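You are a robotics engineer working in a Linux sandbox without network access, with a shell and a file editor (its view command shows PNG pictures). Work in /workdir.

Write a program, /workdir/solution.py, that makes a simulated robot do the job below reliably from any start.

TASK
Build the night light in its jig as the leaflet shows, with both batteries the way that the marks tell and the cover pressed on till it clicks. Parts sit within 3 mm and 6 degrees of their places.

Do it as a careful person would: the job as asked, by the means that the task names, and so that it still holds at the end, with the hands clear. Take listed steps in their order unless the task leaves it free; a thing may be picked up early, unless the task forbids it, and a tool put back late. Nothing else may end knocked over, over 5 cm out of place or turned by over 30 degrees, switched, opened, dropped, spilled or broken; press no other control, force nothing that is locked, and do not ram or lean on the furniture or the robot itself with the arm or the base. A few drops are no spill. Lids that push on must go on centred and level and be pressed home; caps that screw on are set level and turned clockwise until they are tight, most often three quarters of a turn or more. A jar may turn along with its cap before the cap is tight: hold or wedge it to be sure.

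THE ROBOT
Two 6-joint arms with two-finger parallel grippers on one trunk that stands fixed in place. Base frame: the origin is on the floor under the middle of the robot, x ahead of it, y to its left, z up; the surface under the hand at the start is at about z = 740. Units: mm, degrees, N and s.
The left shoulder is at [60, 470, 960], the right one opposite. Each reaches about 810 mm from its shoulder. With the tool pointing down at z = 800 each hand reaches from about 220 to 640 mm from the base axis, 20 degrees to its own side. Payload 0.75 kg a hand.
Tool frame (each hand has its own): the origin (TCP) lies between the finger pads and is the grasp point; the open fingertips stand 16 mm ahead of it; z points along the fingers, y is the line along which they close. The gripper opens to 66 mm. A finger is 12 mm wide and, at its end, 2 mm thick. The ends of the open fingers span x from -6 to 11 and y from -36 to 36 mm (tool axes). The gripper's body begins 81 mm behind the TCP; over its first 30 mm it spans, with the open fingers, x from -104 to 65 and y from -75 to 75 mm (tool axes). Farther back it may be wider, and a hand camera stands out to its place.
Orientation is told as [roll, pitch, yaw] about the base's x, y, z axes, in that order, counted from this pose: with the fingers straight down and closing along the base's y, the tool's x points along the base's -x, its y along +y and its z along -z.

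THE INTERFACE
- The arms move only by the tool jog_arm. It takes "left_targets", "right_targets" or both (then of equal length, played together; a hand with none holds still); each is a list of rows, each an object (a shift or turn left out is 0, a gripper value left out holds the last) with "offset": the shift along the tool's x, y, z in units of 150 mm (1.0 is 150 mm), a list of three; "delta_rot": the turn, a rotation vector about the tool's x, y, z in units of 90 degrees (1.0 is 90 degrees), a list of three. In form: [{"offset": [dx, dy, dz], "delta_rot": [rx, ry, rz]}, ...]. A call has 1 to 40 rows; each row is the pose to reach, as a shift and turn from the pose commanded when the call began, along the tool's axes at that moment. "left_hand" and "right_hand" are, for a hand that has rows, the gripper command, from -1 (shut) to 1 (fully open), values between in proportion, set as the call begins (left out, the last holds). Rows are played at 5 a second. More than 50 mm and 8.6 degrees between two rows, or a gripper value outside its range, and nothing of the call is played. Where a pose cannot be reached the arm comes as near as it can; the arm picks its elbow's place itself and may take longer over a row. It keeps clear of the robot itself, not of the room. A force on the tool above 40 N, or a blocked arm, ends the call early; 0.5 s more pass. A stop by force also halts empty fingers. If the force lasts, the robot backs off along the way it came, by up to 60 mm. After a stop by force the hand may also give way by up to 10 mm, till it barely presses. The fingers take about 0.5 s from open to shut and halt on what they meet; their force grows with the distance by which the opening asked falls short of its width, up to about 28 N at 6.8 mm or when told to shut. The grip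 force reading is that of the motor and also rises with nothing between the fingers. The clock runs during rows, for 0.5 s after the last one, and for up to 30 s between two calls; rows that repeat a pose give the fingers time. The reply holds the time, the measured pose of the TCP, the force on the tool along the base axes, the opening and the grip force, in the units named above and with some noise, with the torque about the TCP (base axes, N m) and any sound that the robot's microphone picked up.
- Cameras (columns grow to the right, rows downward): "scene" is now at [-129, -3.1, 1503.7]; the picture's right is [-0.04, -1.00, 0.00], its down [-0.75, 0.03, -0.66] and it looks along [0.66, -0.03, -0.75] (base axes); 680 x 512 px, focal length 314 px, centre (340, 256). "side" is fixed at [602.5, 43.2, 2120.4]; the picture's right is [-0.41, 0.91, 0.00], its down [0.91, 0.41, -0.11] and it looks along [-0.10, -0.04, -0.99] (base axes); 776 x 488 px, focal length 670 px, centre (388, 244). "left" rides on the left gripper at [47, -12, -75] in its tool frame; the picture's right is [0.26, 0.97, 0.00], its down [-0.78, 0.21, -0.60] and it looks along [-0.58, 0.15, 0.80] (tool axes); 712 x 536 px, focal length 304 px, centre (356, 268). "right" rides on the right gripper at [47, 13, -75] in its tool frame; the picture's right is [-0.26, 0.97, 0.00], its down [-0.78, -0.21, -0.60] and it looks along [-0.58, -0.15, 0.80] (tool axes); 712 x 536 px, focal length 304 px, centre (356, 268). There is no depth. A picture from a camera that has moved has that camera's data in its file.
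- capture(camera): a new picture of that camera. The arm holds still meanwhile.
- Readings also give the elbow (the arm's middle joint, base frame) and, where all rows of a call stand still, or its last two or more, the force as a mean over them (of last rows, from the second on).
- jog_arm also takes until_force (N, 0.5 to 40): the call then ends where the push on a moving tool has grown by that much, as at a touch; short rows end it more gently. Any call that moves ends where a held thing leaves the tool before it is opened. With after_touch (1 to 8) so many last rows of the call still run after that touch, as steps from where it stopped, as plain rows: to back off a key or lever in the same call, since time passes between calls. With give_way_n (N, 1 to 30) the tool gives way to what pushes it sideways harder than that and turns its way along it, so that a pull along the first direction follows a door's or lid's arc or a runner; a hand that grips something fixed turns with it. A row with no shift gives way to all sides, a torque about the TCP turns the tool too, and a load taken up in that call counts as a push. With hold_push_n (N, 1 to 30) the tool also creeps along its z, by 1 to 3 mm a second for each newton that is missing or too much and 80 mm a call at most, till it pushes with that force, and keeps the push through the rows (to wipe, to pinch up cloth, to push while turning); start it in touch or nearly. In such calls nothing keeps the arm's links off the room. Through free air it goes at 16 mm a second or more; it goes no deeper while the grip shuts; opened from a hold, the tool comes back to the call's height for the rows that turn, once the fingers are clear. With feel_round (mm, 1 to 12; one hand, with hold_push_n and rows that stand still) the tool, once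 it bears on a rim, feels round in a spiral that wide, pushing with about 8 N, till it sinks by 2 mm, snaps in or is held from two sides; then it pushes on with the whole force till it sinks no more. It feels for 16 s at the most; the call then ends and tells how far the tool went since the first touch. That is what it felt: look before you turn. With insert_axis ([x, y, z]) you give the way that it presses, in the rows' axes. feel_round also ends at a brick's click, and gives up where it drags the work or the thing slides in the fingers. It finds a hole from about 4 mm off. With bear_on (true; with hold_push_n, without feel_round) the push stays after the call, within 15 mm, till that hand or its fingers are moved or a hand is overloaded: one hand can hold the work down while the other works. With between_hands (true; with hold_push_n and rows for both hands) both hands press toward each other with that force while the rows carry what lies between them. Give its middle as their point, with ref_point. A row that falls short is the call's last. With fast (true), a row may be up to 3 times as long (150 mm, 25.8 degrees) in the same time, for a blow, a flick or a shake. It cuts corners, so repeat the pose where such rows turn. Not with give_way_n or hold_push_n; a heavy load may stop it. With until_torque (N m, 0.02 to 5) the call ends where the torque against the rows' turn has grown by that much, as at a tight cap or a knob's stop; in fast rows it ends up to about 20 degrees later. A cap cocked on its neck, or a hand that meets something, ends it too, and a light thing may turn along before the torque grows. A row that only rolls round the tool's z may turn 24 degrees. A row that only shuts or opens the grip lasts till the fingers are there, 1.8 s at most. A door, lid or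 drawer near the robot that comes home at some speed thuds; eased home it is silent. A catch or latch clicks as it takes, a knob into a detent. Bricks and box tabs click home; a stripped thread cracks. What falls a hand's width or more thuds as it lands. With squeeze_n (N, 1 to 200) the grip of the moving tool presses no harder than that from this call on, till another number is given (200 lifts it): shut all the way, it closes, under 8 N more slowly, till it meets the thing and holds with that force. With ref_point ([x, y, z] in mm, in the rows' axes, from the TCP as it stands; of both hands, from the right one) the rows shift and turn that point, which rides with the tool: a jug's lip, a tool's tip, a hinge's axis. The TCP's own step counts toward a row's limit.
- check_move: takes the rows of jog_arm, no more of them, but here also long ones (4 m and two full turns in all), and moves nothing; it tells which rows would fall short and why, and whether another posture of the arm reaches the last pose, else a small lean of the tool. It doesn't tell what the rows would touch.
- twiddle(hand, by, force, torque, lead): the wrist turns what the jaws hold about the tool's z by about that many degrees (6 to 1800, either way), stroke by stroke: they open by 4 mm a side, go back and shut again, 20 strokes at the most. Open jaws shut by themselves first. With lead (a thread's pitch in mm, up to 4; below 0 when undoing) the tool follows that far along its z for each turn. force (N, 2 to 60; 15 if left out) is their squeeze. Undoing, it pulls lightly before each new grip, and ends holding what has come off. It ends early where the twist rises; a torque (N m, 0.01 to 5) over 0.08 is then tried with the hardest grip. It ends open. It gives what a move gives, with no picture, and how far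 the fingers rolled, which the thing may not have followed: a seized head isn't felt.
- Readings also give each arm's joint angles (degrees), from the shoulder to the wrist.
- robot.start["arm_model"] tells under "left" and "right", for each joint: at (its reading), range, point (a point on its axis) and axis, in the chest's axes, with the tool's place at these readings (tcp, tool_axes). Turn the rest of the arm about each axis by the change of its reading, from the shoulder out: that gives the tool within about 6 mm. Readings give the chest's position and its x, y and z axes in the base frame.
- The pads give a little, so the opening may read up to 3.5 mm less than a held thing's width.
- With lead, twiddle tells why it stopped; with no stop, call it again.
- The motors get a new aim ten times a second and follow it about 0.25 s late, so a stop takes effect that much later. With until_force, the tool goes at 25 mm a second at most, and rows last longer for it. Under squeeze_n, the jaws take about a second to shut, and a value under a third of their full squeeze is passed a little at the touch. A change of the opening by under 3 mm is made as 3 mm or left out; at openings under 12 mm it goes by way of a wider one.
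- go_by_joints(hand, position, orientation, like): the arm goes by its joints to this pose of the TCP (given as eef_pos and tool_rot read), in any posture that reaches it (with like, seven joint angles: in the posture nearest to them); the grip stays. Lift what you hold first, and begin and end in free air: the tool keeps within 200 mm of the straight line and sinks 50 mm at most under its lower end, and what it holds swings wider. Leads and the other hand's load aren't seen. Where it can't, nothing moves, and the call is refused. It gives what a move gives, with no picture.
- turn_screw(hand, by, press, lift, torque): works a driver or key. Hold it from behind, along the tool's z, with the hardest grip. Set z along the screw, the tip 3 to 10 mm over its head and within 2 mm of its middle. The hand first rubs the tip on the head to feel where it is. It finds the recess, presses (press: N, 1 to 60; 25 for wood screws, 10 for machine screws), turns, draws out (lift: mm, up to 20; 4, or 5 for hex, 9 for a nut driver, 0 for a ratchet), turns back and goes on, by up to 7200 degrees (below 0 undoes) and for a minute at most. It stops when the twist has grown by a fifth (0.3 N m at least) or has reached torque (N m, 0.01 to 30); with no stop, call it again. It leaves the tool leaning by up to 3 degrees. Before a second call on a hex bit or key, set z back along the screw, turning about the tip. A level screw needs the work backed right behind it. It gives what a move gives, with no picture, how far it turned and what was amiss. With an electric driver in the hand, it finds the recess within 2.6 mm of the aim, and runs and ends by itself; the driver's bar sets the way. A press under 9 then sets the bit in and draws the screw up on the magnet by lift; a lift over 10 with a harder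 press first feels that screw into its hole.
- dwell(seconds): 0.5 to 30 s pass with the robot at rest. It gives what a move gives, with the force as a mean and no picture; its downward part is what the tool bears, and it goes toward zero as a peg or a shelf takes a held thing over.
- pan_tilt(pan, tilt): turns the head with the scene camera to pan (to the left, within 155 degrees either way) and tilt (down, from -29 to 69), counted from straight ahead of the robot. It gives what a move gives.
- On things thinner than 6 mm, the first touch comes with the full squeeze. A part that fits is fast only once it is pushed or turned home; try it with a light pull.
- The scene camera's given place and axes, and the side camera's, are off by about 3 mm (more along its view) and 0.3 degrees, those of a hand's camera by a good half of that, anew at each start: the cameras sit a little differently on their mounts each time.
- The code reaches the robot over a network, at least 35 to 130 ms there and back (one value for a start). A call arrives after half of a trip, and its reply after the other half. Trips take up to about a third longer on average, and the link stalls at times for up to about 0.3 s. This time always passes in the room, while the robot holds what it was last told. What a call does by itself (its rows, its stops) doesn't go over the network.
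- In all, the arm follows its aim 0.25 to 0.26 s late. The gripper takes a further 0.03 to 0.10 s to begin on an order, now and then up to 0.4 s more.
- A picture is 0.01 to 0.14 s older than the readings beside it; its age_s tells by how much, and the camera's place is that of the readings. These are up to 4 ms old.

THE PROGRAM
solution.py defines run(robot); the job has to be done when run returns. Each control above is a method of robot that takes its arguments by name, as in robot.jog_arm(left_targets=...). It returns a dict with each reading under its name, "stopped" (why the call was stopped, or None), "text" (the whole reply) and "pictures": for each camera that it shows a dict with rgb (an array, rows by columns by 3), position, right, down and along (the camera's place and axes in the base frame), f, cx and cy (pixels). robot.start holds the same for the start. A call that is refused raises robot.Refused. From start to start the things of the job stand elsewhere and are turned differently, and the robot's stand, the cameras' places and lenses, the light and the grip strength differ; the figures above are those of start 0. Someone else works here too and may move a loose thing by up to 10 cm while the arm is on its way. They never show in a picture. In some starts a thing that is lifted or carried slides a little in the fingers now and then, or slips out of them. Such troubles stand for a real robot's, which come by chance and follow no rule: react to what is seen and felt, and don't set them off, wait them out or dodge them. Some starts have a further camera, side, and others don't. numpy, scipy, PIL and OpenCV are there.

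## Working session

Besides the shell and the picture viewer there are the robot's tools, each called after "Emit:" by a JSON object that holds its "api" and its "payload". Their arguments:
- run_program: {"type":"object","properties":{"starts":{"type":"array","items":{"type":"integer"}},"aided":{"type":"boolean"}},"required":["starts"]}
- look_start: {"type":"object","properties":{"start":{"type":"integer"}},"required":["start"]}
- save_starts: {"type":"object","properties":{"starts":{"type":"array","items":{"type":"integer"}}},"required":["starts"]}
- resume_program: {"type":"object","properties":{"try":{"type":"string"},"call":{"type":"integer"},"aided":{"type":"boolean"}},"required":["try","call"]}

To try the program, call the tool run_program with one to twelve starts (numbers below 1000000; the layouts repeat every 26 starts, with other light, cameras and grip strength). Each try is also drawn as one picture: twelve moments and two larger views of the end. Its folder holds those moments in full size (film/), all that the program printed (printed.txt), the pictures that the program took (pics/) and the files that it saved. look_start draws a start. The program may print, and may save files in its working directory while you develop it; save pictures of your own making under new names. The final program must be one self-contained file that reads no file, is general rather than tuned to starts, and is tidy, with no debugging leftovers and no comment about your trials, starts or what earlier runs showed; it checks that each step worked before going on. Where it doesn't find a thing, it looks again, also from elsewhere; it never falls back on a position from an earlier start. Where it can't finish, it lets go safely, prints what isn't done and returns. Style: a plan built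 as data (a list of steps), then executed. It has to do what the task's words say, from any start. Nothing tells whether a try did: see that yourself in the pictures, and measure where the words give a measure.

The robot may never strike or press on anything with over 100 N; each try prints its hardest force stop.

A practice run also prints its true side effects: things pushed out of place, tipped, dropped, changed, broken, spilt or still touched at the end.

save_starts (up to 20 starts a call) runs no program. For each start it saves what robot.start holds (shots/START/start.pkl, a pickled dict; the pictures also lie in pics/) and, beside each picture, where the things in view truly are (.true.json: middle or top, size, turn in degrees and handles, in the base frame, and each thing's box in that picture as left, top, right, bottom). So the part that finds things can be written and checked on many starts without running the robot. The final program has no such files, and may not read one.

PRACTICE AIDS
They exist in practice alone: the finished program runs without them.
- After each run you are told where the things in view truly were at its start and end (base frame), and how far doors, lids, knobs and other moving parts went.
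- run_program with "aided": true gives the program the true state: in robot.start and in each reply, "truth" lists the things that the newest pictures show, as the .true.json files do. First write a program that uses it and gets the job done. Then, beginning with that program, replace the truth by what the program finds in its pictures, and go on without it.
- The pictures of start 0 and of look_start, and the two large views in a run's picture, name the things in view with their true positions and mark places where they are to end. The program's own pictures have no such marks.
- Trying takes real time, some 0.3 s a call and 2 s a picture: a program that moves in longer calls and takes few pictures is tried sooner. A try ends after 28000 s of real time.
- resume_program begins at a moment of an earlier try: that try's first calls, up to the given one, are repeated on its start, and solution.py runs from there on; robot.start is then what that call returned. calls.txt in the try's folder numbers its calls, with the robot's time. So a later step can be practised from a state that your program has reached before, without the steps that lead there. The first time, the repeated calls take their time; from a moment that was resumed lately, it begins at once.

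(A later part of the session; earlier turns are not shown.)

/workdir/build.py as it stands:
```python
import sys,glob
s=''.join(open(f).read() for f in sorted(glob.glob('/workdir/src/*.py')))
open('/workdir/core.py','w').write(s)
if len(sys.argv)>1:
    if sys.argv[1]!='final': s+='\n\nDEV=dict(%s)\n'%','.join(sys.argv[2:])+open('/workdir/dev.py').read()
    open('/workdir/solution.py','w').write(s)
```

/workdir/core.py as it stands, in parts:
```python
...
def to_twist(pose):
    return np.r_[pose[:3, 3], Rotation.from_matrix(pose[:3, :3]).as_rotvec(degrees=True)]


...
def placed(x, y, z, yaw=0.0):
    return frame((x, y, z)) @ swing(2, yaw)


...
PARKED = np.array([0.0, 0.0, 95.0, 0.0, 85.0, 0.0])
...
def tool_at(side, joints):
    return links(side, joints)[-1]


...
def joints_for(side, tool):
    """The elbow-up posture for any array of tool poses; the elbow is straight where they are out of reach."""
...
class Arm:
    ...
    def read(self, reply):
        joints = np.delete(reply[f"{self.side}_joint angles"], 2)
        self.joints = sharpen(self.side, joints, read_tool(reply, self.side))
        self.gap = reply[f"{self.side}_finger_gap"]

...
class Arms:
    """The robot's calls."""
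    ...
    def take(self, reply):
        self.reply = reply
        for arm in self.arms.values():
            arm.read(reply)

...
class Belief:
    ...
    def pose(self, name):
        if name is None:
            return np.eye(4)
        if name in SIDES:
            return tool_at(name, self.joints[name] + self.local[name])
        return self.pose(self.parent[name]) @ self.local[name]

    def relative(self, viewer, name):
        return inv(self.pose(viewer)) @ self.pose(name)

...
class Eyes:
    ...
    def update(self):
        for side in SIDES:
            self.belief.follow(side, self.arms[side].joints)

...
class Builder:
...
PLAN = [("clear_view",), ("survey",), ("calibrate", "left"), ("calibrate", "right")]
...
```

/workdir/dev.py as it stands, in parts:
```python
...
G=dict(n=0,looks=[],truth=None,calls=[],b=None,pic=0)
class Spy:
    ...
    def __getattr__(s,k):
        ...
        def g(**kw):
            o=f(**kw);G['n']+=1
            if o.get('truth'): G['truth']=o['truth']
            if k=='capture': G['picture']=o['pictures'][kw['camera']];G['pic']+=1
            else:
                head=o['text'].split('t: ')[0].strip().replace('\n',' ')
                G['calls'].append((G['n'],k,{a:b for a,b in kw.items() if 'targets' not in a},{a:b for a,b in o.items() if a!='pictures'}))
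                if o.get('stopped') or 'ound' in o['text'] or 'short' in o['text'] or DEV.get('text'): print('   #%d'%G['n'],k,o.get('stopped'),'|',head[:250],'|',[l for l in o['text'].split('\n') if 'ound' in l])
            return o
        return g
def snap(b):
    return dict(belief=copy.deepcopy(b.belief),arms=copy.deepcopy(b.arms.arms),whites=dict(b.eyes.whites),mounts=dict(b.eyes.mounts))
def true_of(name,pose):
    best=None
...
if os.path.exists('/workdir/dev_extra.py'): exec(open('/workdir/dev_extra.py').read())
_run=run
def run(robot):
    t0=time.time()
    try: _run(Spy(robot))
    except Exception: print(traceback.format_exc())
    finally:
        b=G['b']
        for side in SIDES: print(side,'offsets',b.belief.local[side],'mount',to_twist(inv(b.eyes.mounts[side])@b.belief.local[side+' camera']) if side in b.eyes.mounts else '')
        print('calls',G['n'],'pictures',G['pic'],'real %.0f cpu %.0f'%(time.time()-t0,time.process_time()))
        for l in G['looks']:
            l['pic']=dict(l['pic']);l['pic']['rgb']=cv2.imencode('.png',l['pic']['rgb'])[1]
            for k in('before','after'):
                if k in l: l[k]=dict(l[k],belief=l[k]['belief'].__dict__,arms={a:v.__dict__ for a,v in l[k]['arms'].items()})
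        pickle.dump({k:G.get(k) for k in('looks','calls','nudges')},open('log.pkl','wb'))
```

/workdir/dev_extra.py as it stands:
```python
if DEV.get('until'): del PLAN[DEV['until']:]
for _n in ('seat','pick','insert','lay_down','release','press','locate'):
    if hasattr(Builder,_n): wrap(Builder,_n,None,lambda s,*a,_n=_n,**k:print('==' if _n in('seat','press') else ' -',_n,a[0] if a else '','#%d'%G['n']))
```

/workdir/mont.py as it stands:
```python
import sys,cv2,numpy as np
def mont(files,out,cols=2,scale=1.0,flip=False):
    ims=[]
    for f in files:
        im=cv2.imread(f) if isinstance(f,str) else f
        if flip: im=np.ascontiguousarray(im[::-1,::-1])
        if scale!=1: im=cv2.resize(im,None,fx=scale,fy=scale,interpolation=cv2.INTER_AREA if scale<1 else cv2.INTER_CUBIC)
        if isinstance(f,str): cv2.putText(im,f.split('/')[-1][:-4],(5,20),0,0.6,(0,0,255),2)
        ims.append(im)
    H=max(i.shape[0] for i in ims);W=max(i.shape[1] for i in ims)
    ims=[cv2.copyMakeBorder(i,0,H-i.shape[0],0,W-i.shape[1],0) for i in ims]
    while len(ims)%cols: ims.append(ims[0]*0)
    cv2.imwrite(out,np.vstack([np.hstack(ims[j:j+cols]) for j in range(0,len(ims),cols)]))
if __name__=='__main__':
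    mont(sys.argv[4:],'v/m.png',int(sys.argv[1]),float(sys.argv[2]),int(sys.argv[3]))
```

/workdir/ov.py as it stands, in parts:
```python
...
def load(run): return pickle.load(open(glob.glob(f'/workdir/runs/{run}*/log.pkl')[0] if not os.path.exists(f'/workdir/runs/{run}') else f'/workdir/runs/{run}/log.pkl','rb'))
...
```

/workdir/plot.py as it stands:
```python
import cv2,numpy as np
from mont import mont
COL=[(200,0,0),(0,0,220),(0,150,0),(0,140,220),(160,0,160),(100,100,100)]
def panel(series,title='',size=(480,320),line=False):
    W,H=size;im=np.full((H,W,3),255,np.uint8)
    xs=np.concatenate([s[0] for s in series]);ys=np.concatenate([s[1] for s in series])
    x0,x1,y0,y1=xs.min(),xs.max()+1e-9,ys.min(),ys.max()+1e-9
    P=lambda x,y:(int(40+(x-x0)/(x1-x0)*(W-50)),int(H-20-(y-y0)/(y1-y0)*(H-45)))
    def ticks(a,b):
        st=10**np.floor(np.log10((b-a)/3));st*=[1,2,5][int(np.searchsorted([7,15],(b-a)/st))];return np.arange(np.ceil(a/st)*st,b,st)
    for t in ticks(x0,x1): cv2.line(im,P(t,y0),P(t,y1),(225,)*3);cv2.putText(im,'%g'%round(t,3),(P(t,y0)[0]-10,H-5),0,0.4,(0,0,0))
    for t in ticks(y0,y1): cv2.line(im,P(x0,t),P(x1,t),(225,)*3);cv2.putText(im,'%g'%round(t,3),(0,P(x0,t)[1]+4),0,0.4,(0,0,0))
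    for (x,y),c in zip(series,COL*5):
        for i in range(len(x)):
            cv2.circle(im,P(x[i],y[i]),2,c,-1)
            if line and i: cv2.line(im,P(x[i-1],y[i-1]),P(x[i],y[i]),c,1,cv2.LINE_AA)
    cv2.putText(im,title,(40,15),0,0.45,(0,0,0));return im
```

View /workdir/start0/pics/000_scene.png

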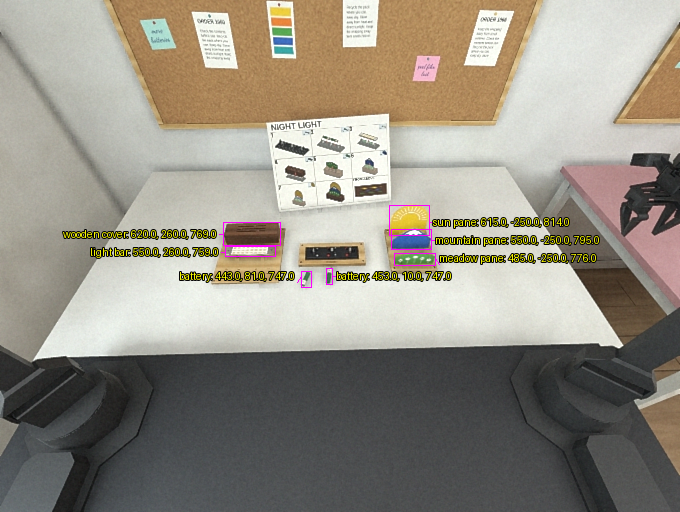

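```bash
cd /workdir && cat > an11.py <<'E'
from core import *
import pickle
from plot import panel
from mont import mont
np.set_printoptions(precision=2,suppress=True,linewidth=200)
L=pickle.load(open('runs/011_start0/log.pkl','rb'))
s='left'
ims=[]
tags=list(dict.fromkeys(l[0] for l in L))
for t in tags[1:]:
    R=[l for l in L if l[0]==t]
    E=[];C=[]
    for tag,c,q,rep in R:
        A=tool_at(s,c);T=tool_at(s,q)
        E.append(np.r_[T[:3,3]-A[:3,3],Rotation.from_matrix(T[:3,:3]@A[:3,:3].T).as_rotvec(degrees=True)]);C.append(A[:3,3])
    E=np.array(E);C=np.array(C);n=np.arange(len(E))*1.
    print(t,'cmd step',np.linalg.norm(C[1]-C[0]).round(2),'mean',E.mean(0),'std',E.std(0))
    ims.append(panel([(n,E[:,k]-E[0,k]) for k in range(3)],t+' pos err x(blue) y(red) z(green)',(400,240),True))
    ims.append(panel([(n,E[:,k]-E[0,k]) for k in range(3,6)],t+' rot err',(400,240),True))
mont(ims,'v/m.png',4)
print(L[10][3]['text'])
E
python an11.py
```

```text
jog0 cmd step 0.69 mean [ -3.24   3.86 -14.     1.15   1.05  -0.08] std [2.33 1.73 1.71 0.17 0.21 0.26]
jog1 cmd step 1.75 mean [ -5.93   2.43 -17.65   1.33   1.4   -0.25] std [1.06 1.35 8.3  0.51 0.61 0.11]
jog2 cmd step 0.97 mean [ -6.16   4.44 -25.61   1.77   1.87  -0.28] std [0.75 0.75 1.46 0.18 0.2  0.13]
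jog3 cmd step 0.29 mean [ -4.86   4.11 -21.96   1.6    1.67  -0.2 ] std [0.31 0.71 0.93 0.25 0.12 0.06]
jog4 cmd step 0.42 mean [ -4.68   4.07 -20.54   1.47   1.6   -0.17] std [0.79 0.41 0.6  0.16 0.22 0.15]
jog5 cmd step 0.0 mean [ -3.77   3.51 -18.95   1.31   1.33  -0.27] std [0.53 0.2  0.59 0.1  0.24 0.33]
go2 cmd step 0.97 mean [ -3.87   3.78 -18.06   1.31   1.45  -0.03] std [0.9  0.91 1.47 0.26 0.21 0.11]
go4 cmd step 0.42 mean [ -4.24   4.18 -19.13   1.48   1.54   0.  ] std [0.63 0.3  0.46 0.12 0.18 0.09]
t: 15.3
left_eef_pos: [512.5, -7.5, 840.8]
left_tool_rot: [-32.4, 4.1, 27.6]
left_ft_force: [-2.1, 1.5, 2.2]
left_torque: [0.06, -0.03, 0.01]
left_finger_gap: 66.0
left_finger_force: 0.1
left_joint angles: [42.3, 52.0, 0.0, 55.2, 20.0, 44.8, 60.3]
left_elbow: [262.0, 285.8, 1097.9]
right_eef_pos: [416.9, -469.7, 1036.2]
right_tool_rot: [-0.1, -0.2, 0.1]
right_ft_force: [3.7, -0.9, -0.5]
right_torque: [0.0, -0.06, 0.06]
right_finger_gap: 66.0
right_finger_force: 0.1
right_joint angles: [0.1, -0.4, 0.0, 95.1, -0.1, 85.2, 0.0]
right_elbow: [117.2, -470.0, 1259.9]
left joints allow a turn about the tool's z of: [230.0, -110.0]
chest position: [0.2, 0.1, 960.1]
chest axes: [[1.0, 0.0, 0.0], [0.0, 1.0, 0.0], [0.0, 0.0, 1.0]]
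head pan, tilt: [-2.3, 48.8]
```

View /workdir/v/m.png

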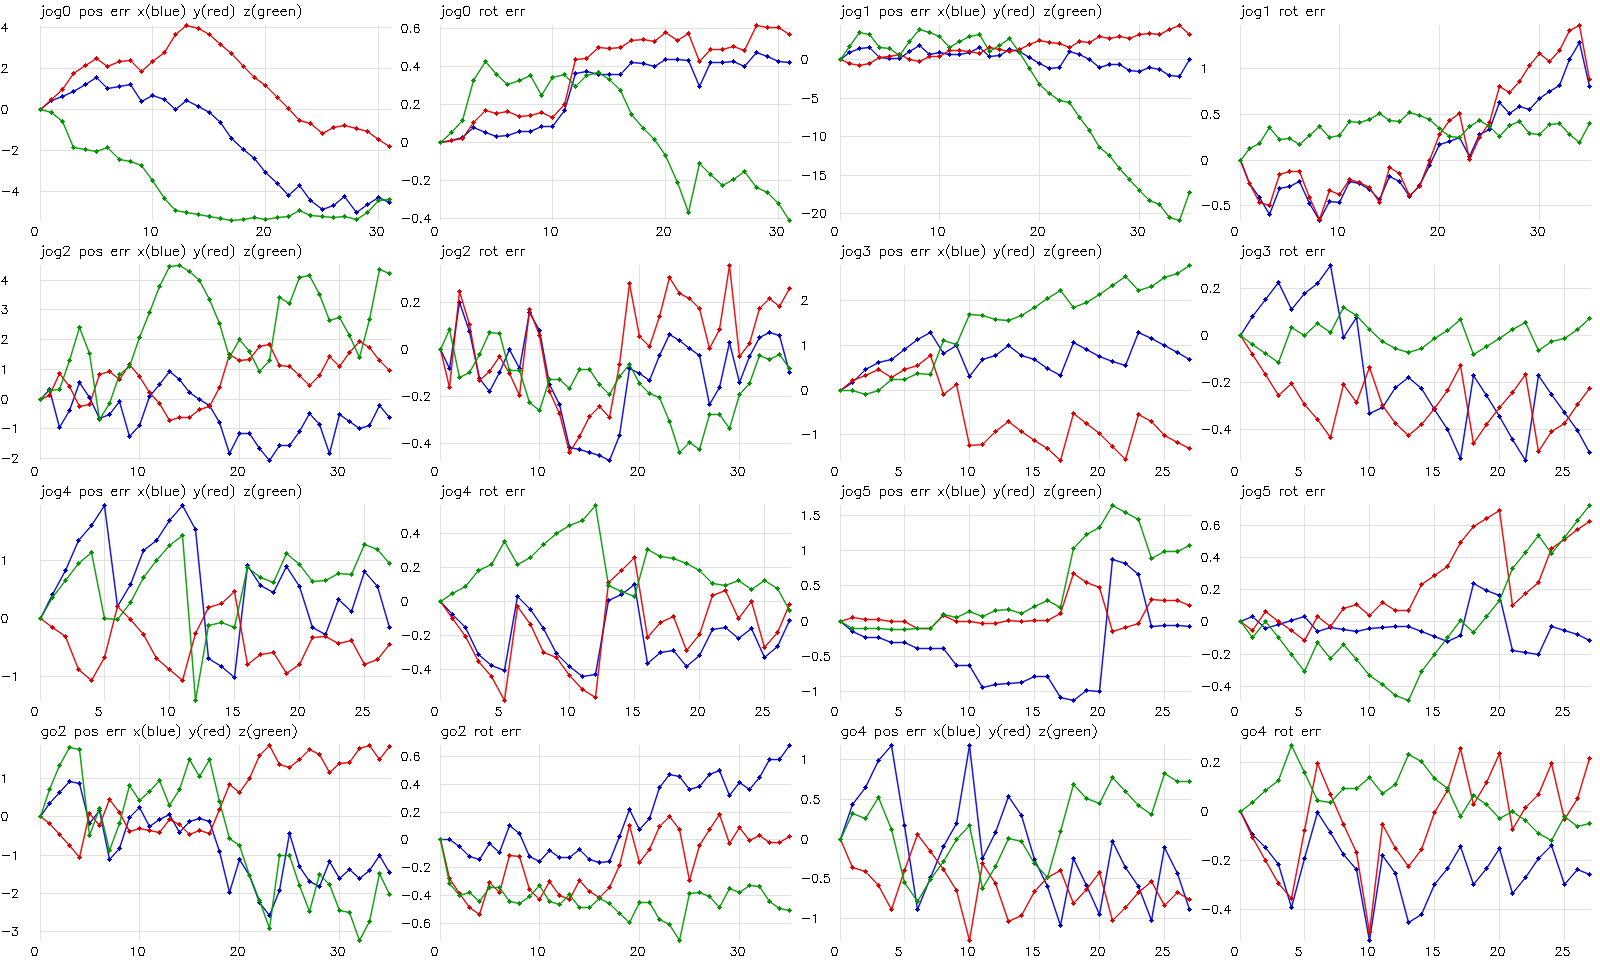

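```bash
cd /workdir && cat > an11b.py <<'E'
from core import *
import pickle
np.set_printoptions(precision=2,suppress=True,linewidth=200,sign=' ',floatmode='fixed')
L=pickle.load(open('runs/011_start0/log.pkl','rb'))
prev=None
for tag,c,q,rep in L:
    if prev is not None and tag in('jog0','jog4','jog5'): print(tag,'t %.1f'%rep['t'],'dq',q-prev,'err',q-c,'F',np.array(rep['left_ft_force']),rep['left_torque'])
    prev=q
E
python an11b.py
```

```text
jog0 t 11.8 dq [-0.01  0.03 -0.01  0.01 -0.08  0.02] err [-0.05  0.68  0.27 -0.16  0.18 -0.12] F [ 1.90 -0.60  3.20] [0.04, 0.14, -0.06]
jog0 t 12.6 dq [ 0.01  0.01  0.01  0.00 -0.00 -0.00] err [-0.10  0.69  0.28 -0.16  0.18 -0.12] F [ 1.90 -0.30  2.30] [0.02, 0.13, -0.1]
jog0 t 13.6 dq [ 0.02 -0.02  0.12  0.00 -0.08 -0.00] err [-0.14  0.67  0.40 -0.15  0.10 -0.13] F [ 3.10 -2.10  3.40] [0.1, 0.13, -0.09]
jog0 t 14.4 dq [ 0.01  0.03  0.16 -0.04 -0.14  0.15] err [-0.19  0.70  0.56 -0.20 -0.04  0.03] F [ 3.90 -2.30  2.00] [0.09, 0.14, -0.11]
jog0 t 15.3 dq [ 0.01  0.01  0.01  0.04  0.00  0.04] err [-0.24  0.70  0.57 -0.16 -0.04  0.07] F [-2.10  1.50  2.20] [0.06, -0.03, 0.01]
jog0 t 16.1 dq [ 0.00  0.01  0.01  0.10  0.00 -0.18] err [-0.30  0.71  0.58 -0.05 -0.04 -0.11] F [ 4.60 -2.60  1.50] [0.15, 0.08, -0.01]
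jog0 t 17.1 dq [ 0.11 -0.03  0.02  0.00  0.02  0.00] err [-0.25  0.69  0.59 -0.05 -0.02 -0.11] F [ 1.90 -1.30  1.70] [0.06, 0.11, -0.09]
jog0 t 17.9 dq [ 0.05  0.01  0.09 -0.01 -0.10 -0.02] err [-0.26  0.70  0.68 -0.06 -0.12 -0.13] F [-0.40  1.40  1.60] [-0.02, 0.01, -0.07]
jog0 t 18.8 dq [ 0.05  0.01  0.00 -0.00 -0.01  0.02] err [-0.27  0.71  0.68 -0.06 -0.14 -0.12] F [-0.80  0.50  1.40] [-0.02, -0.03, -0.04]
jog0 t 19.6 dq [ 0.14  0.00  0.02 -0.00  0.02 -0.02] err [-0.18  0.71  0.70 -0.06 -0.12 -0.14] F [ 1.10  0.90  1.80] [0.03, 0.11, -0.07]
jog0 t 20.4 dq [ 0.02 -0.02  0.18  0.01 -0.20 -0.01] err [-0.22  0.70  0.88 -0.06 -0.32 -0.15] F [ 5.00 -4.30  1.20] [0.1, 0.09, -0.08]
jog0 t 21.2 dq [ 0.05  0.02  0.11 -0.02 -0.02  0.01] err [-0.23  0.71  0.99 -0.07 -0.33 -0.14] F [ 7.20 -4.90  0.10] [0.04, 0.12, -0.09]
jog0 t 22.3 dq [ 0.01  0.01  0.01 -0.01  0.31 -0.01] err [-0.28  0.72  1.00 -0.09 -0.02 -0.14] F [-2.20  3.10  1.60] [0.06, 0.01, 0.01]
jog0 t 23.1 dq [ 0.01  0.00  0.01  0.00  0.00  0.00] err [-0.33  0.72  1.01 -0.08 -0.02 -0.14] F [-1.40  0.10  0.40] [0.06, 0.04, 0.01]
jog0 t 23.9 dq [ 0.08  0.00  0.01  0.03  0.01  0.04] err [-0.31  0.73  1.02 -0.05 -0.02 -0.11] F [-2.60  2.70  1.80] [0.1, 0.09, -0.03]
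jog0 t 24.8 dq [ 0.10  0.01 -0.00 -0.00 -0.01 -0.00] err [-0.28  0.74  1.02 -0.05 -0.02 -0.11] F [-2.80  2.20  0.30] [0.01, 0.0, 0.02]
jog0 t 25.6 dq [-0.00  0.02 -0.03  0.00  0.01 -0.00] err [-0.22  0.76  0.99 -0.05 -0.02 -0.11] F [-2.50  2.50  0.50] [-0.04, -0.02, 0.0]
jog0 t 26.4 dq [ 0.01  0.01 -0.02 -0.02  0.10 -0.02] err [-0.15  0.76  0.97 -0.07  0.08 -0.13] F [-9.70  8.80  1.10] [-0.11, -0.07, 0.02]
jog0 t 27.2 dq [ 0.01  0.03 -0.05 -0.00  0.03  0.01] err [-0.08  0.79  0.92 -0.07  0.10 -0.13] F [-8.90  7.30 -0.60] [-0.06, -0.06, 0.08]
jog0 t 28.1 dq [ 0.00  0.00 -0.01  0.00 -0.01  0.00] err [-0.02  0.79  0.90 -0.07  0.10 -0.12] F [-8.70  6.60  0.30] [-0.04, -0.08, 0.04]
jog0 t 28.9 dq [-0.00  0.00 -0.01 -0.00  0.07  0.00] err [ 0.04  0.79  0.90 -0.07  0.17 -0.12] F [-9.50  8.20  1.10] [-0.05, -0.13, 0.09]
jog0 t 29.7 dq [ 0.01  0.00 -0.02  0.02  0.00 -0.09] err [ 0.11  0.79  0.88 -0.05  0.17 -0.22] F [-3.80  2.70  1.30] [0.04, 0.0, 0.01]
jog0 t 30.5 dq [-0.01  0.03 -0.07  0.07  0.10 -0.12] err [ 0.16  0.82  0.81  0.02  0.27 -0.33] F [-8.50  8.10 -0.40] [-0.03, -0.08, 0.09]
jog0 t 31.4 dq [-0.01 -0.00  0.01 -0.12 -0.30  0.29] err [ 0.21  0.82  0.82 -0.09 -0.02 -0.04] F [-5.50  5.10 -0.60] [-0.11, -0.08, 0.0]
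jog0 t 32.2 dq [ 0.01 -0.00 -0.00 -0.11  0.12  0.09] err [ 0.28  0.82  0.82 -0.20  0.09  0.05] F [-4.90  3.50  1.30] [0.0, -0.03, 0.02]
jog0 t 33.0 dq [-0.00  0.01 -0.01 -0.00 -0.01 -0.00] err [ 0.33  0.83  0.81 -0.20  0.09  0.05] F [-4.40  4.10  1.00] [0.03, 0.01, -0.01]
jog0 t 33.8 dq [-0.09 -0.01  0.02  0.00  0.01  0.00] err [ 0.30  0.82  0.83 -0.20  0.10  0.05] F [-6.10  4.80  1.40] [-0.01, -0.08, 0.04]
jog0 t 34.6 dq [-0.09  0.03 -0.06  0.01 -0.01  0.00] err [ 0.27  0.85  0.77 -0.20  0.09  0.05] F [-7.10  5.00  1.30] [-0.02, -0.11, 0.09]
jog0 t 35.5 dq [-0.02  0.01 -0.02  0.01  0.17  0.01] err [ 0.31  0.86  0.75 -0.18  0.26  0.07] F [-11.50  10.90   1.40] [-0.04, -0.11, 0.06]
jog0 t 36.3 dq [-0.08  0.05 -0.16  0.00  0.10 -0.02] err [ 0.29  0.91  0.59 -0.18  0.36  0.05] F [-12.80  10.20   1.50] [-0.01, -0.08, 0.06]
jog0 t 37.1 dq [-0.07  0.10 -0.31 -0.00  0.20 -0.00] err [ 0.28  1.01  0.28 -0.18  0.56  0.05] F [-12.30  10.60   1.50] [-0.01, -0.07, 0.1]
jog0 t 37.9 dq [-0.03  0.01 -0.01  0.02 -0.01 -0.07] err [ 0.31  1.02  0.27 -0.16  0.55 -0.03] F [-11.60   8.20   2.20] [0.02, -0.02, 0.07]
jog4 t 121.9 dq [-0.02  0.01 -0.07 -0.33  0.53 -0.03] err [-0.02  1.48  0.50  0.00  0.56 -0.25] F [-7.30  6.60 -1.40] [-0.09, -0.09, -0.01]
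jog4 t 122.7 dq [-0.01 -0.01 -0.01 -0.00  0.00  0.00] err [-0.03  1.47  0.49  0.00  0.44 -0.25] F [-0.40  0.50 -1.50] [0.01, 0.01, -0.06]
jog4 t 123.6 dq [-0.01 -0.00 -0.01 -0.00 -0.00 -0.00] err [-0.04  1.47  0.48  0.00  0.32 -0.25] F [ 0.00  0.70 -1.20] [0.05, 0.11, -0.08]
jog4 t 124.4 dq [ 0.02  0.02 -0.02  0.03 -0.12  0.03] err [-0.02  1.48  0.46  0.03  0.08 -0.21] F [ 5.80 -5.00 -1.90] [0.08, 0.09, -0.09]
jog4 t 125.2 dq [ 0.01 -0.00  0.01  0.00  0.00  0.00] err [-0.01  1.48  0.47  0.03 -0.04 -0.21] F [ 5.00 -5.00 -0.80] [0.09, 0.08, -0.12]
jog4 t 126.0 dq [-0.01 -0.02  0.30 -0.02 -0.31 -0.01] err [-0.02  1.46  0.77  0.01 -0.46 -0.22] F [  9.50 -10.20  -0.30] [0.1, 0.08, -0.07]
jog4 t 126.9 dq [ 0.02 -0.01 -0.20 -0.18  1.02  0.27] err [-0.00  1.45  0.57 -0.17  0.43  0.05] F [-7.20  6.60 -1.30] [-0.12, -0.12, -0.02]
jog4 t 127.7 dq [ 0.00  0.00 -0.01  0.00 -0.01  0.00] err [-0.00  1.45  0.55 -0.17  0.31  0.05] F [-6.20  5.90 -1.60] [-0.05, -0.1, -0.02]
jog4 t 128.5 dq [ 0.00 -0.02  0.01 -0.02 -0.08  0.02] err [-0.00  1.43  0.57 -0.19  0.10  0.07] F [ 0.60  0.70  0.00] [0.1, 0.09, -0.11]
jog4 t 129.3 dq [ 0.00 -0.00  0.00  0.11 -0.01 -0.01] err [ 0.00  1.43  0.57 -0.08 -0.02  0.06] F [ 1.50 -1.50 -0.40] [0.06, -0.04, 0.06]
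jog4 t 130.2 dq [ 0.00 -0.01  0.01 -0.00 -0.02  0.00] err [ 0.00  1.42  0.58 -0.09 -0.16  0.06] F [ 7.30 -6.80  0.00] [0.13, 0.12, -0.01]
jog4 t 131.0 dq [ 0.01 -0.00  0.01  0.00  0.00  0.00] err [ 0.01  1.41  0.59 -0.08 -0.27  0.06] F [ 5.80 -6.20 -0.60] [0.12, 0.1, -0.01]
jog4 t 131.9 dq [-0.01 -0.02  0.61  0.11 -0.49 -0.18] err [ 0.00  1.40  1.20  0.03 -0.89 -0.11] F [10.20 -8.90 -1.40] [0.14, 0.1, 0.03]
jog4 t 132.7 dq [ 0.00  0.02 -0.51  0.00  1.50 -0.02] err [ 0.00  1.41  0.68  0.03  0.50 -0.13] F [-9.00  7.60 -1.60] [-0.06, -0.01, 0.1]
jog4 t 133.6 dq [-0.01  0.01 -0.06  0.01  0.01  0.00] err [-0.00  1.43  0.62  0.03  0.63 -0.13] F [-7.90  7.30  0.00] [-0.11, -0.07, 0.1]
jog4 t 134.4 dq [-0.01 -0.00 -0.01 -0.00 -0.01 -0.00] err [-0.01  1.43  0.61  0.03  0.74 -0.14] F [-5.90  4.70 -0.20] [0.07, 0.2, 0.01]
jog4 t 135.2 dq [-0.00  0.01 -0.02  0.09 -0.82  0.02] err [-0.01  1.43  0.59  0.13  0.04 -0.12] F [ 7.10 -5.10  0.30] [0.12, 0.07, -0.06]
jog4 t 136.0 dq [ 0.00  0.00  0.00  0.00  0.00  0.00] err [-0.01  1.43  0.59  0.13  0.16 -0.12] F [ 2.20 -2.40 -0.20] [0.06, -0.01, -0.05]
jog4 t 136.8 dq [ 0.00 -0.00  0.01  0.01 -0.09 -0.00] err [-0.01  1.43  0.60  0.14  0.19 -0.12] F [ 1.80 -1.70  0.40] [0.09, 0.12, 0.01]
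jog4 t 137.7 dq [ 0.01 -0.03  0.01  0.00 -0.30 -0.10] err [-0.00  1.41  0.61  0.14  0.01 -0.22] F [ 5.00 -3.60  0.00] [0.03, 0.21, 0.04]
jog4 t 138.5 dq [ 0.00  0.00  0.00  0.00  0.00  0.00] err [-0.00  1.41  0.61  0.14  0.13 -0.22] F [-0.50  0.20 -1.30] [-0.06, 0.03, 0.07]
jog4 t 139.3 dq [-0.01 -0.00 -0.02  0.00  0.19  0.02] err [-0.01  1.41  0.58  0.14  0.45 -0.20] F [-7.80  5.80 -0.40] [-0.11, -0.03, 0.07]
jog4 t 140.2 dq [-0.00 -0.01  0.01  0.01 -0.09 -0.00] err [-0.01  1.40  0.59  0.16  0.48 -0.20] F [-1.60  1.60 -0.50] [0.05, 0.16, 0.03]
jog4 t 141.0 dq [-0.01  0.01 -0.00 -0.04 -0.29 -0.03] err [-0.02  1.41  0.59  0.12  0.30 -0.24] F [-2.30  3.40 -0.70] [-0.05, 0.06, 0.11]
jog4 t 141.8 dq [-0.01  0.03 -0.09  0.01  0.06  0.00] err [-0.03  1.44  0.49  0.13  0.49 -0.24] F [-5.20  4.20  0.30] [-0.1, 0.02, 0.09]
jog4 t 142.6 dq [ 0.01 -0.05  0.09  0.01 -0.47 -0.07] err [-0.02  1.38  0.58  0.14  0.13 -0.31] F [ 0.50 -2.20  1.20] [0.01, 0.07, 0.04]
jog4 t 143.4 dq [-0.00  0.02 -0.05 -0.00  0.03  0.00] err [-0.02  1.40  0.53  0.14  0.29 -0.30] F [-1.10  0.40 -0.20] [-0.07, 0.05, 0.07]
jog4 t 144.3 dq [ 0.01  0.01 -0.04 -0.02  0.16 -0.02] err [-0.01  1.41  0.49  0.12  0.57 -0.33] F [-7.00  5.40 -0.20] [-0.11, -0.02, 0.09]
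jog5 t 145.1 dq [ 0.01 -0.01  0.02 -0.19 -0.68  0.10] err [ 0.00  1.40  0.51 -0.07 -0.11 -0.34] F [ 7.90 -6.40 -1.30] [0.05, 0.09, -0.08]
jog5 t 145.9 dq [ 0.01 -0.02  0.06  0.00 -0.03 -0.00] err [ 0.01  1.38  0.57 -0.07 -0.14 -0.47] F [ 7.20 -6.70 -0.70] [0.02, 0.15, -0.13]
jog5 t 146.7 dq [-0.01 -0.00  0.01  0.10  0.01  0.20] err [-0.00  1.38  0.58  0.03 -0.13 -0.39] F [ 0.20 -0.30 -1.50] [-0.03, -0.19, -0.08]
jog5 t 147.6 dq [ 0.00  0.00  0.00  0.00  0.00  0.00] err [-0.00  1.38  0.58  0.03 -0.13 -0.51] F [ 0.70 -0.10 -0.60] [0.0, -0.23, -0.08]
jog5 t 148.4 dq [ 0.01 -0.00  0.01  0.00  0.00  0.00] err [ 0.00  1.38  0.59  0.03 -0.13 -0.63] F [ 0.80 -1.10 -0.20] [0.02, -0.19, -0.06]
jog5 t 149.2 dq [ 0.00  0.00  0.00  0.00  0.00  0.00] err [ 0.00  1.38  0.59  0.03 -0.13 -0.75] F [ 0.10 -0.20 -0.20] [0.02, -0.17, -0.09]
jog5 t 150.0 dq [-0.00  0.00  0.01  0.08 -0.00  0.30] err [-0.00  1.38  0.59  0.11 -0.13 -0.57] F [ 0.40 -0.20 -0.50] [-0.01, -0.21, -0.07]
jog5 t 150.8 dq [ 0.00  0.00  0.00  0.00  0.00  0.00] err [-0.00  1.38  0.59  0.11 -0.13 -0.69] F [ 0.70  0.30 -0.30] [0.02, -0.19, -0.07]
jog5 t 151.7 dq [-0.02 -0.02 -0.01  0.03  0.08  0.22] err [-0.03  1.36  0.58  0.14 -0.05 -0.59] F [ 0.40  0.50 -0.30] [-0.01, -0.2, -0.06]
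jog5 t 152.5 dq [-0.00 -0.00  0.01  0.09  0.03 -0.00] err [-0.03  1.36  0.59  0.22 -0.01 -0.72] F [-1.20  0.10  0.00] [-0.01, -0.19, -0.01]
jog5 t 153.3 dq [-0.00 -0.01 -0.00  0.00  0.00  0.00] err [-0.03  1.35  0.59  0.22 -0.01 -0.84] F [-0.40 -0.30  0.50] [-0.02, -0.16, 0.0]
jog5 t 154.2 dq [-0.00  0.01 -0.01  0.07  0.08  0.06] err [-0.03  1.36  0.58  0.30  0.07 -0.90] F [-1.20  0.50 -0.40] [0.0, -0.19, -0.04]
jog5 t 155.0 dq [-0.00 -0.01  0.00  0.01 -0.01  0.03] err [-0.03  1.35  0.58  0.31  0.07 -0.99] F [-1.60  1.20 -0.30] [0.01, -0.15, -0.07]
jog5 t 155.8 dq [-0.01  0.00 -0.01  0.02  0.02  0.07] err [-0.04  1.35  0.58  0.32  0.08 -1.03] F [-2.10  2.30 -1.30] [-0.01, -0.19, -0.06]
jog5 t 156.6 dq [-0.01  0.04 -0.08  0.01  0.09  0.11] err [-0.05  1.39  0.50  0.34  0.17 -0.80] F [-4.00  3.60 -0.30] [-0.05, -0.17, -0.04]
jog5 t 157.4 dq [-0.01 -0.00 -0.01 -0.00 -0.00 -0.00] err [-0.06  1.39  0.49  0.34  0.17 -0.68] F [-3.30  2.40 -0.40] [-0.01, -0.14, -0.05]
jog5 t 158.3 dq [-0.00 -0.01 -0.00  0.00  0.00  0.00] err [-0.06  1.38  0.49  0.34  0.18 -0.56] F [-4.20  3.30 -0.70] [0.0, -0.15, 0.0]
jog5 t 159.1 dq [ 0.01 -0.00 -0.00 -0.03  0.10  0.07] err [-0.05  1.38  0.49  0.30  0.27 -0.37] F [-4.00  3.30  0.40] [-0.07, -0.13, 0.02]
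jog5 t 159.9 dq [-0.00  0.01 -0.32 -0.36  0.57  0.14] err [-0.05  1.39  0.17 -0.06  0.84 -0.11] F [-9.90  8.60 -0.40] [-0.13, -0.05, 0.03]
jog5 t 160.8 dq [-0.00  0.02 -0.07 -0.00  0.03  0.00] err [-0.05  1.41  0.10 -0.06  0.87  0.01] F [-8.00  7.00 -0.70] [-0.09, -0.03, -0.03]
jog5 t 161.6 dq [ 0.01 -0.00 -0.01  0.00 -0.00  0.00] err [-0.05  1.41  0.09 -0.06  0.87  0.14] F [-6.60  5.70 -0.40] [-0.1, -0.05, 0.02]
jog5 t 162.4 dq [-0.00 -0.04  0.20 -0.01 -0.86 -0.22] err [-0.05  1.37  0.29 -0.08  0.01  0.04] F [ 7.50 -7.00  0.40] [0.14, 0.12, 0.02]
jog5 t 163.2 dq [-0.00 -0.00  0.01 -0.00  0.01 -0.00] err [-0.05  1.37  0.30 -0.08  0.02  0.16] F [ 7.20 -6.90 -0.80] [0.12, 0.12, 0.05]
jog5 t 164.0 dq [ 0.01 -0.02  0.06  0.00 -0.03 -0.00] err [-0.04  1.35  0.36 -0.07 -0.01  0.28] F [ 7.10 -7.10  0.30] [0.11, 0.09, 0.02]
jog5 t 164.9 dq [ 0.00  0.04 -0.06 -0.02  0.30 -0.12] err [-0.04  1.39  0.30 -0.10  0.29  0.28] F [-5.80  4.60 -0.10] [-0.14, -0.03, 0.18]
jog5 t 165.7 dq [-0.00 -0.01 -0.00  0.00  0.00  0.00] err [-0.04  1.38  0.30 -0.09  0.30  0.40] F [-2.20  0.60 -0.20] [-0.16, 0.03, 0.1]
jog5 t 166.5 dq [ 0.00  0.00  0.00  0.00  0.00  0.00] err [-0.04  1.38  0.30 -0.09  0.30  0.52] F [-0.90  1.20 -1.20] [-0.13, 0.01, 0.17]
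jog5 t 167.3 dq [ 0.01 -0.00 -0.01  0.00 -0.00  0.00] err [-0.03  1.38  0.30 -0.09  0.29  0.64] F [-1.20  1.40 -0.30] [-0.15, -0.05, 0.13]
```

```bash
cd /workdir && grep -v nudge runs/010_start0/printed.txt | head -120; head -30 runs/010_start0/calls.txt | cut -c1-200
```

```text
 look 0 survey missing []
     jig [540.  -6. 740.] -91 
     tray [549. 256. 740.] -89 
     rack [ 550. -256.  740.] -87 
     leaflet [783. -24. 740.] -82 
     cover [624. 253. 743.] 92 vs truth [ 4.  -7.1 -4.8] 0.8
     light bar [554. 257. 754.] 90 vs truth [ 3.5 -2.5 -1.5] -0.5
     first battery [435.   9. 747.] 169 vs truth [-18.   -0.5  -0. ] -3.4
     second battery [445.  75. 747.] 166 vs truth [ 1.9 -6.   0. ] 4.3
 look 1 (#6) left
    left hand True share 0.99 of 131 surprise 1.0 moved [-1.3 -0.2  1.2 -0.1 -0.1  0.1] 
 look 2 (#8) left
    left hand True share 0.95 of 138 surprise 0.3 moved [-0. -0.  0. -0. -0. -0.] 
   travel #9 left [469.  61. 907.] q [ 48.  30.  82. -15.  38. -32.] short [-0.17  0.34 -0.39 -0.09 -0.39  0.49]
 look 3 (#10) left
   travel #11 left [461. -11. 844.] q [ 62.  51.  63. -55.  54. -49.] short [-0.06  0.09 -0.18 -0.29 -0.2   0.15]
 look 4 (#12) left
   reds [np.float32(0.01063338), np.float32(0.33634555)]
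   reds [np.float32(0.012644534), np.float32(0.32789293)]
 look 5 (#15) right
    right hand True share 0.90 of 129 surprise 1.6 moved [ 0.6  0.2  1.9  0.1 -0.  -0.2] 
 look 6 (#17) right
    right hand True share 0.84 of 140 surprise 0.7 moved [ 0.1  0.  -0.1  0.   0.  -0. ] 
   travel #18 right [472. -73. 904.] q [ 47.  29.  85. -15.  37. -33.] short [-0.21  0.1  -0.44  0.24 -0.05 -0.03]
 look 7 (#19) right
   travel #20 right [463.   1. 844.] q [ 61.  49.  67. -56.  52. -47.] short [-0.14 -0.21  0.35 -0.52 -0.48  0.19]
 look 8 (#21) right
   reds [np.float32(0.011873569), np.float32(0.31513324)]
   reds [np.float32(0.008805849), np.float32(0.3223835)]
== seat first battery #22
 - locate first battery #22
   travel #23 left [442. 115. 836.] q [38. 35. 82. 16. 53. 40.] short [-0.12 -0.05 -0.29  0.08 -0.08  0.09]
 look 9 (#24) left
    first battery True share 0.95 of 43 surprise 0.8 moved [-0.8 -2.2 -0.5  0.1 -0.2 -5. ] vs truth [ 3.  -4.1 -0.1] -0.6
   whiter 0.28311366
   plan first battery left w14/25 cost 5.5 along -3 z -2 lean 12 cam up roll 6/12  (0 s)
 - pick first battery #24
   travel #26 left [453.  77. 786.] q [41. 63. 38. 10. 88. 21.] short [-0.1   0.19 -1.12  0.27  0.55  0.02]
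 look 10 (#27) left
    first battery True share 0.95 of 58 surprise 0.3 moved [-0.3  0.  -0.7 -0.1  0.  -0.3] vs truth [ 3.1 -4.3 -0.2] -0.8
   settle left hand True in 2 err [-0.03  0.04 -1.32  0.33 -0.5  -0.12]
 look 11 (#30) left
    first battery True share 0.95 of 60 surprise 0.2 moved [ 0.2  0.   0.  -0.  -0.2  0.1] vs truth [ 3.  -4.3 -0. ] -0.8
   settle left hand False in 3 err [ 0.92  0.25 -2.76  0.3  -0.18 -0.1 ]
 look 12 (#35) left
    first battery True share 0.81 of 68 surprise 0.5 moved [-0.1  0.  -0.1 -0.   0.2  0.1] vs truth [ 3.  -4.2 -0. ] -0.7
   settle left hand False in 3 err [-0.09 -0.41 -1.2   0.1  -0.65  0.04]
   gap 12.7
 look 13 (#41) left
    first battery True share 1.00 of 43 surprise 0.6 moved [-0.3  0.1 -0.1  0.  -1.7 -0.2] vs truth [ 2.5 -3.4 -0.1] -0.9
 - insert first battery #41
   travel #42 left [537.  34. 812.] q [ 44.  58.  46.  -5.  56. 133.] short [-0.02  0.92 -1.35  0.08  0.55 -0.24]
   travel #44 right [552. -66. 850.] q [ 27.  53.  59.  53.  56. -69.] short [-0.25 -0.22  0.51  0.29  0.04 -0.14]
 look 14 (#45) left
    first battery True share 0.77 of 86 surprise 1.1 moved [ 0.2  0.1  0.3 -0.  -0.3  0.1] vs truth [ 2.6 -5.3  1.2] -2.4
 look 15 (#46) right
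    first battery True share 0.97 of 26 surprise 0.5 moved [ 0.4  0.2 -1.4 -0.   3.9  0.1] vs truth [ 3.  -5.7  0.8] -1.4
   error [  2.14  -4.46 -28.71   0.07  -3.65  -0.41]
   settle first battery False in 4 err [ 2.23  3.13  1.62 -0.21  1.13 -0.12]
 look 16 (#52) left
    first battery True share 0.80 of 75 surprise 1.0 moved [-0.6 -0.4 -0.1 -0.3  0.3  0.4] vs truth [ 2.4 -4.5  0.5] -0.2
 look 17 (#53) right
    first battery True share 0.91 of 38 surprise 0.6 moved [ 0.   0.1  0.  -0.2 -0.1  0. ] vs truth [ 2.6 -4.4  0.5] -0.1
   error [  2.05  -0.05 -15.18   0.4    0.92  -0.51]
   settle first battery False in 4 err [-0.6  -0.84 -0.66 -1.12  1.94  0.36]
 look 18 (#58) left
    first battery True share 0.73 of 70 surprise 0.5 moved [-0.  -0.1  0.  -0.1  0.1  0. ] vs truth [ 2.  -4.7 -0.3] -0.2
 look 19 (#59) right
    first battery True share 0.95 of 35 surprise 0.6 moved [ 0.   0.1  0.1 -0.2 -0.1  0. ] vs truth [ 2.1 -4.6 -0.2] -0.2
   error [ -1.46  -4.   -15.52  -0.8    1.88   0.33]
   settle first battery False in 4 err [ 0.72  1.    0.58 -0.56  1.91  0.03]
 look 20 (#64) left
    first battery True share 0.92 of 67 surprise 0.5 moved [ 0.3  0.4  0.9 -0.1 -2.  -0.9] vs truth [ 2.7 -4.8  1.6] -1.2
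 look 21 (#65) right
    first battery True share 0.98 of 35 surprise 1.3 moved [-0.2  0.  -0.9 -0.1  1.5  0. ] vs truth [ 2.9 -4.6  0.8] -0.9
   error [ -0.53  -2.21 -12.92  -0.45   2.43   0.96]
   lowered to 3.055465516418053
 look 22 (#74) left
    first battery True share 0.88 of 68 surprise 0.4 moved [-0.   0.   0.1 -0.  -0.1 -0. ] vs truth [ 2.6 -4.2 -0.1] -1.0
 look 23 (#75) right
    first battery True share 0.97 of 30 surprise 0.4 moved [ 0.  -0.  -0.1  0.1  0.1  0. ] vs truth [ 2.6 -4.2 -0.1] -1.0
   error [-0.83 -1.92 -2.76 -3.17  5.19  0.38]
 - release left #75
 look 24 (#78) left
    first battery True share 0.97 of 71 surprise 1.2 moved [ 0.3 -0.4  1.5 -0.8  0.3  0.3] vs truth [ 2.1 -3.9  1.2] -0.6
 look 25 (#79) right
    first battery True share 0.99 of 39 surprise 1.4 moved [-0.1 -0.  -1.2 -0.1  0.8 -0.1] vs truth [ 2.4 -3.9  0.1] -0.4
   error [-0.53 -1.65 -3.11 -2.42  4.02  0.09]
== seat second battery #79
 - locate second battery #79
   travel #80 left [424.  43. 838.] q [ 46.  41.  71.  13.  57. 110.] short [ 0.08 -0.01 -0.39 -0.02  0.45  0.08]
 look 26 (#81) left
    second battery True share 1.00 of 46 surprise 0.8 moved [-4.3 -0.1 -0.   0.   0.   2.3] vs truth [-13.9  -1.4   0.1] -1.1
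   whiter -0.29861128
    second battery True share 0.79 of 43 surprise 0.3 moved [-0.1  0.1 -0.   0.   0.   0. ] vs truth [ 1.9 -3.8  0.1] -1.1
   plan second battery left w14/25 cost 3.7 along 3 z 0 lean 42 cam up roll 0/12  (0 s)
 - pick second battery #81
   travel #84 left [443.   7. 785.] q [ 60.  49.  77. -56.  39. -89.] short [-0.08 -0.12  0.01 -0.53  0.13  0.2 ]
 look 27 (#85) left
    second battery True share 0.88 of 57 surprise 0.3 moved [ 0.4  0.  -0.5  0.   0.   0.4] vs truth [ 2.  -3.9 -0.2] -0.7
   settle left hand True in 2 err [ 0.76 -0.39 -0.2   0.39 -1.07  0.03]
 look 28 (#88) left
    second battery True share 0.97 of 54 surprise 0.6 moved [-0.2 -0.2 -0.1  0.  -0.   0.4] vs truth [ 1.8 -4.  -0.1] -0.4
   settle left hand False in 3 err [ 1.54 -0.3   0.38  0.27 -1.25 -0.13]
 look 29 (#93) left
    second battery True share 0.98 of 61 surprise 0.7 moved [ 0.4 -0.2 -0.5  0.   0.1 -0.8] vs truth [ 2.1 -4.2 -0.3] -1.2
   settle left hand False in 3 err [ 1.58 -0.34 -0.8  -0.58  0.55  0.09]
   gap 12.4
 look 30 (#99) left
    second battery True share 1.00 of 53 surprise 0.8 moved [ 0.6 -0.3  0.9  0.   0.6  0.3] vs truth [ 1.7 -3.8 -0.8] -0.2
 - insert second battery #99
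   travel #102 left [542. -23. 815.] q [39. 61. 49. 41. 41. 99.] short [ 0.01  0.69 -0.02  0.06  0.21 -0.34]
   travel #104 right [ 545. -105.  870.] q [ 28.  48.  57.  32.  63. -34.] short [-0.21 -0.03 -0.03  0.21 -0.28 -0.32]
 look 31 (#105) left
    second battery True share 0.79 of 59 surprise 0.9 moved [-1.7  0.6  4.  -0.1  3.  -0.9] vs truth [ 1.9 -2.2  3.3] -1.0
 look 32 (#106) right
    second battery True share 0.89 of 31 surprise 1.4 moved [ 1.3 -0.3 -2.6  0.2 -2.3  0.5] vs truth [ 1.9 -3.4  1.6] -1.0
   error [  0.31  -9.41 -36.35  -0.36  -0.45  -0.21]
   settle second battery False in 4 err [ 1.15  0.78  2.45 -0.13  0.83 -0.17]
 look 33 (#112) left
1 2.3 s go_by_joints
2 3.8 s go_by_joints
3 4.9 s pan_tilt
4 5.0 s capture
5 12.4 s jog_arm
6 12.5 s capture
7 14.0 s jog_arm
8 14.1 s capture
9 19.6 s jog_arm
10 19.7 s capture
11 22.9 s jog_arm
12 23.0 s capture
13 30.4 s jog_arm
14 31.8 s jog_arm
15 31.9 s capture
16 33.4 s jog_arm
17 33.5 s capture
18 38.8 s jog_arm
19 38.9 s capture
20 42.0 s jog_arm
21 42.1 s capture
22 49.3 s jog_arm
23 54.0 s jog_arm
24 54.1 s capture
25 55.8 s jog_arm
26 58.3 s jog_arm
27 58.4 s capture
28 59.6 s jog_arm
29 60.6 s jog_arm
30 60.7 s capture
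```

```bash
cd /workdir && python - <<'E'
s=open('dev.py').read()
s=s.replace("""                if o.get('stopped') or 'ound' in o['text'] or 'short' in o['text'] or DEV.get('text'): print('   #%d'%G['n'],k,o.get('stopped'),'|',head[:250],'|',[l for l in o['text'].split('\\n') if 'ound' in l])""",
"""                if o.get('stopped') or o.get('heard') or 'short' in o['text'] or DEV.get('text') or 'hold_push_n' in kw: print('   #%d'%G['n'],k,o.get('stopped'),'|',head[:400],'|',o.get('heard'))""")
s=s.replace("""mounts=dict(b.eyes.mounts))
""","""mounts=dict(b.eyes.mounts),
                extra=copy.deepcopy({k:v for k,v in b.__dict__.items() if k not in('arms','kinds','belief','eyes','planner','hands')}))
""",1)
s=s.replace("""_run=run
def run(robot):
    t0=time.time()
    try: _run(Spy(robot))
""","""_run=run
def resumed(robot):
    name,index=DEV['resume']
    l=pickle.load(open('/workdir/runs/%s/log.pkl'%name,'rb'))['looks'][index];st=l.get('after') or l['before']
    G['n']=l['n'];take=Arms.take;Arms.take=lambda s,r:[setattr(a,'joints',PARKED) for a in s.arms.values()]
    b=Builder(robot);Arms.take=take
    for s,d in st['arms'].items(): b.arms[s].__dict__.update(d)
    b.belief.__dict__=st['belief'];b.eyes.whites=st['whites'];b.eyes.mounts=st['mounts'];b.__dict__.update(st.get('extra',{}))
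    print('resumed at call',G['n'])
    if DEV.get('exp'):
        exec(open('/workdir/exp.py').read(),globals());globals()[DEV['exp']](b)
    else:
        for action,*details in PLAN[DEV['step']:]: getattr(b,action)(*details)
def run(robot):
    t0=time.time()
    try: (resumed if 'resume' in DEV else _run)(Spy(robot))
""")
open('dev.py','w').write(s)
E
cat > exp.py <<'E'
def say(b,side,tag=''):
    r=b.arms.reply;print('     ',tag,'tcp',b.belief.pose(side)[:3,3],'F',r[side+'_ft_force'],r.get(side+'_mean force'),'gap',r[side+'_finger_gap'],'lag',b.arms[side].joints-joints_for(side,b.arms[side].aim))
def raw(b,side,rows,**k):
    b.arms.take(b.arms.robot.jog_arm(**{side+'_targets':rows},**k));b.eyes.update()
    print(b.arms.reply['text'].split('left_eef_pos')[0]);say(b,side)
def down(b,side): return (-b.belief.pose(side)[2,:3]).tolist()
STILL={'offset':[0,0,0],'delta_rot':[0,0,0]}
def e1(b):
    side,name='left','first battery';goal=lambda:b.belief.pose('jig')@placed(-29,0,25)
    def look():
        for v in ('left','right'): b.eyes.look(v,name)
        print('   at',b.belief.relative('jig',name)[:3,3],'in hand',to_twist(b.belief.local[name]))
    print(b.belief.pose(side))
    for f in (5,12,20,30):
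        try: raw(b,side,[STILL]*10,hold_push_n=f,insert_axis=down(b,side))
        except b.arms.robot.Refused as e: print('refused',e);return
        look()
    raw(b,side,[STILL]*3)
E
python build.py dev "resume=('010_start0',23)" "exp='e1'"
```

```text
(no output)
```

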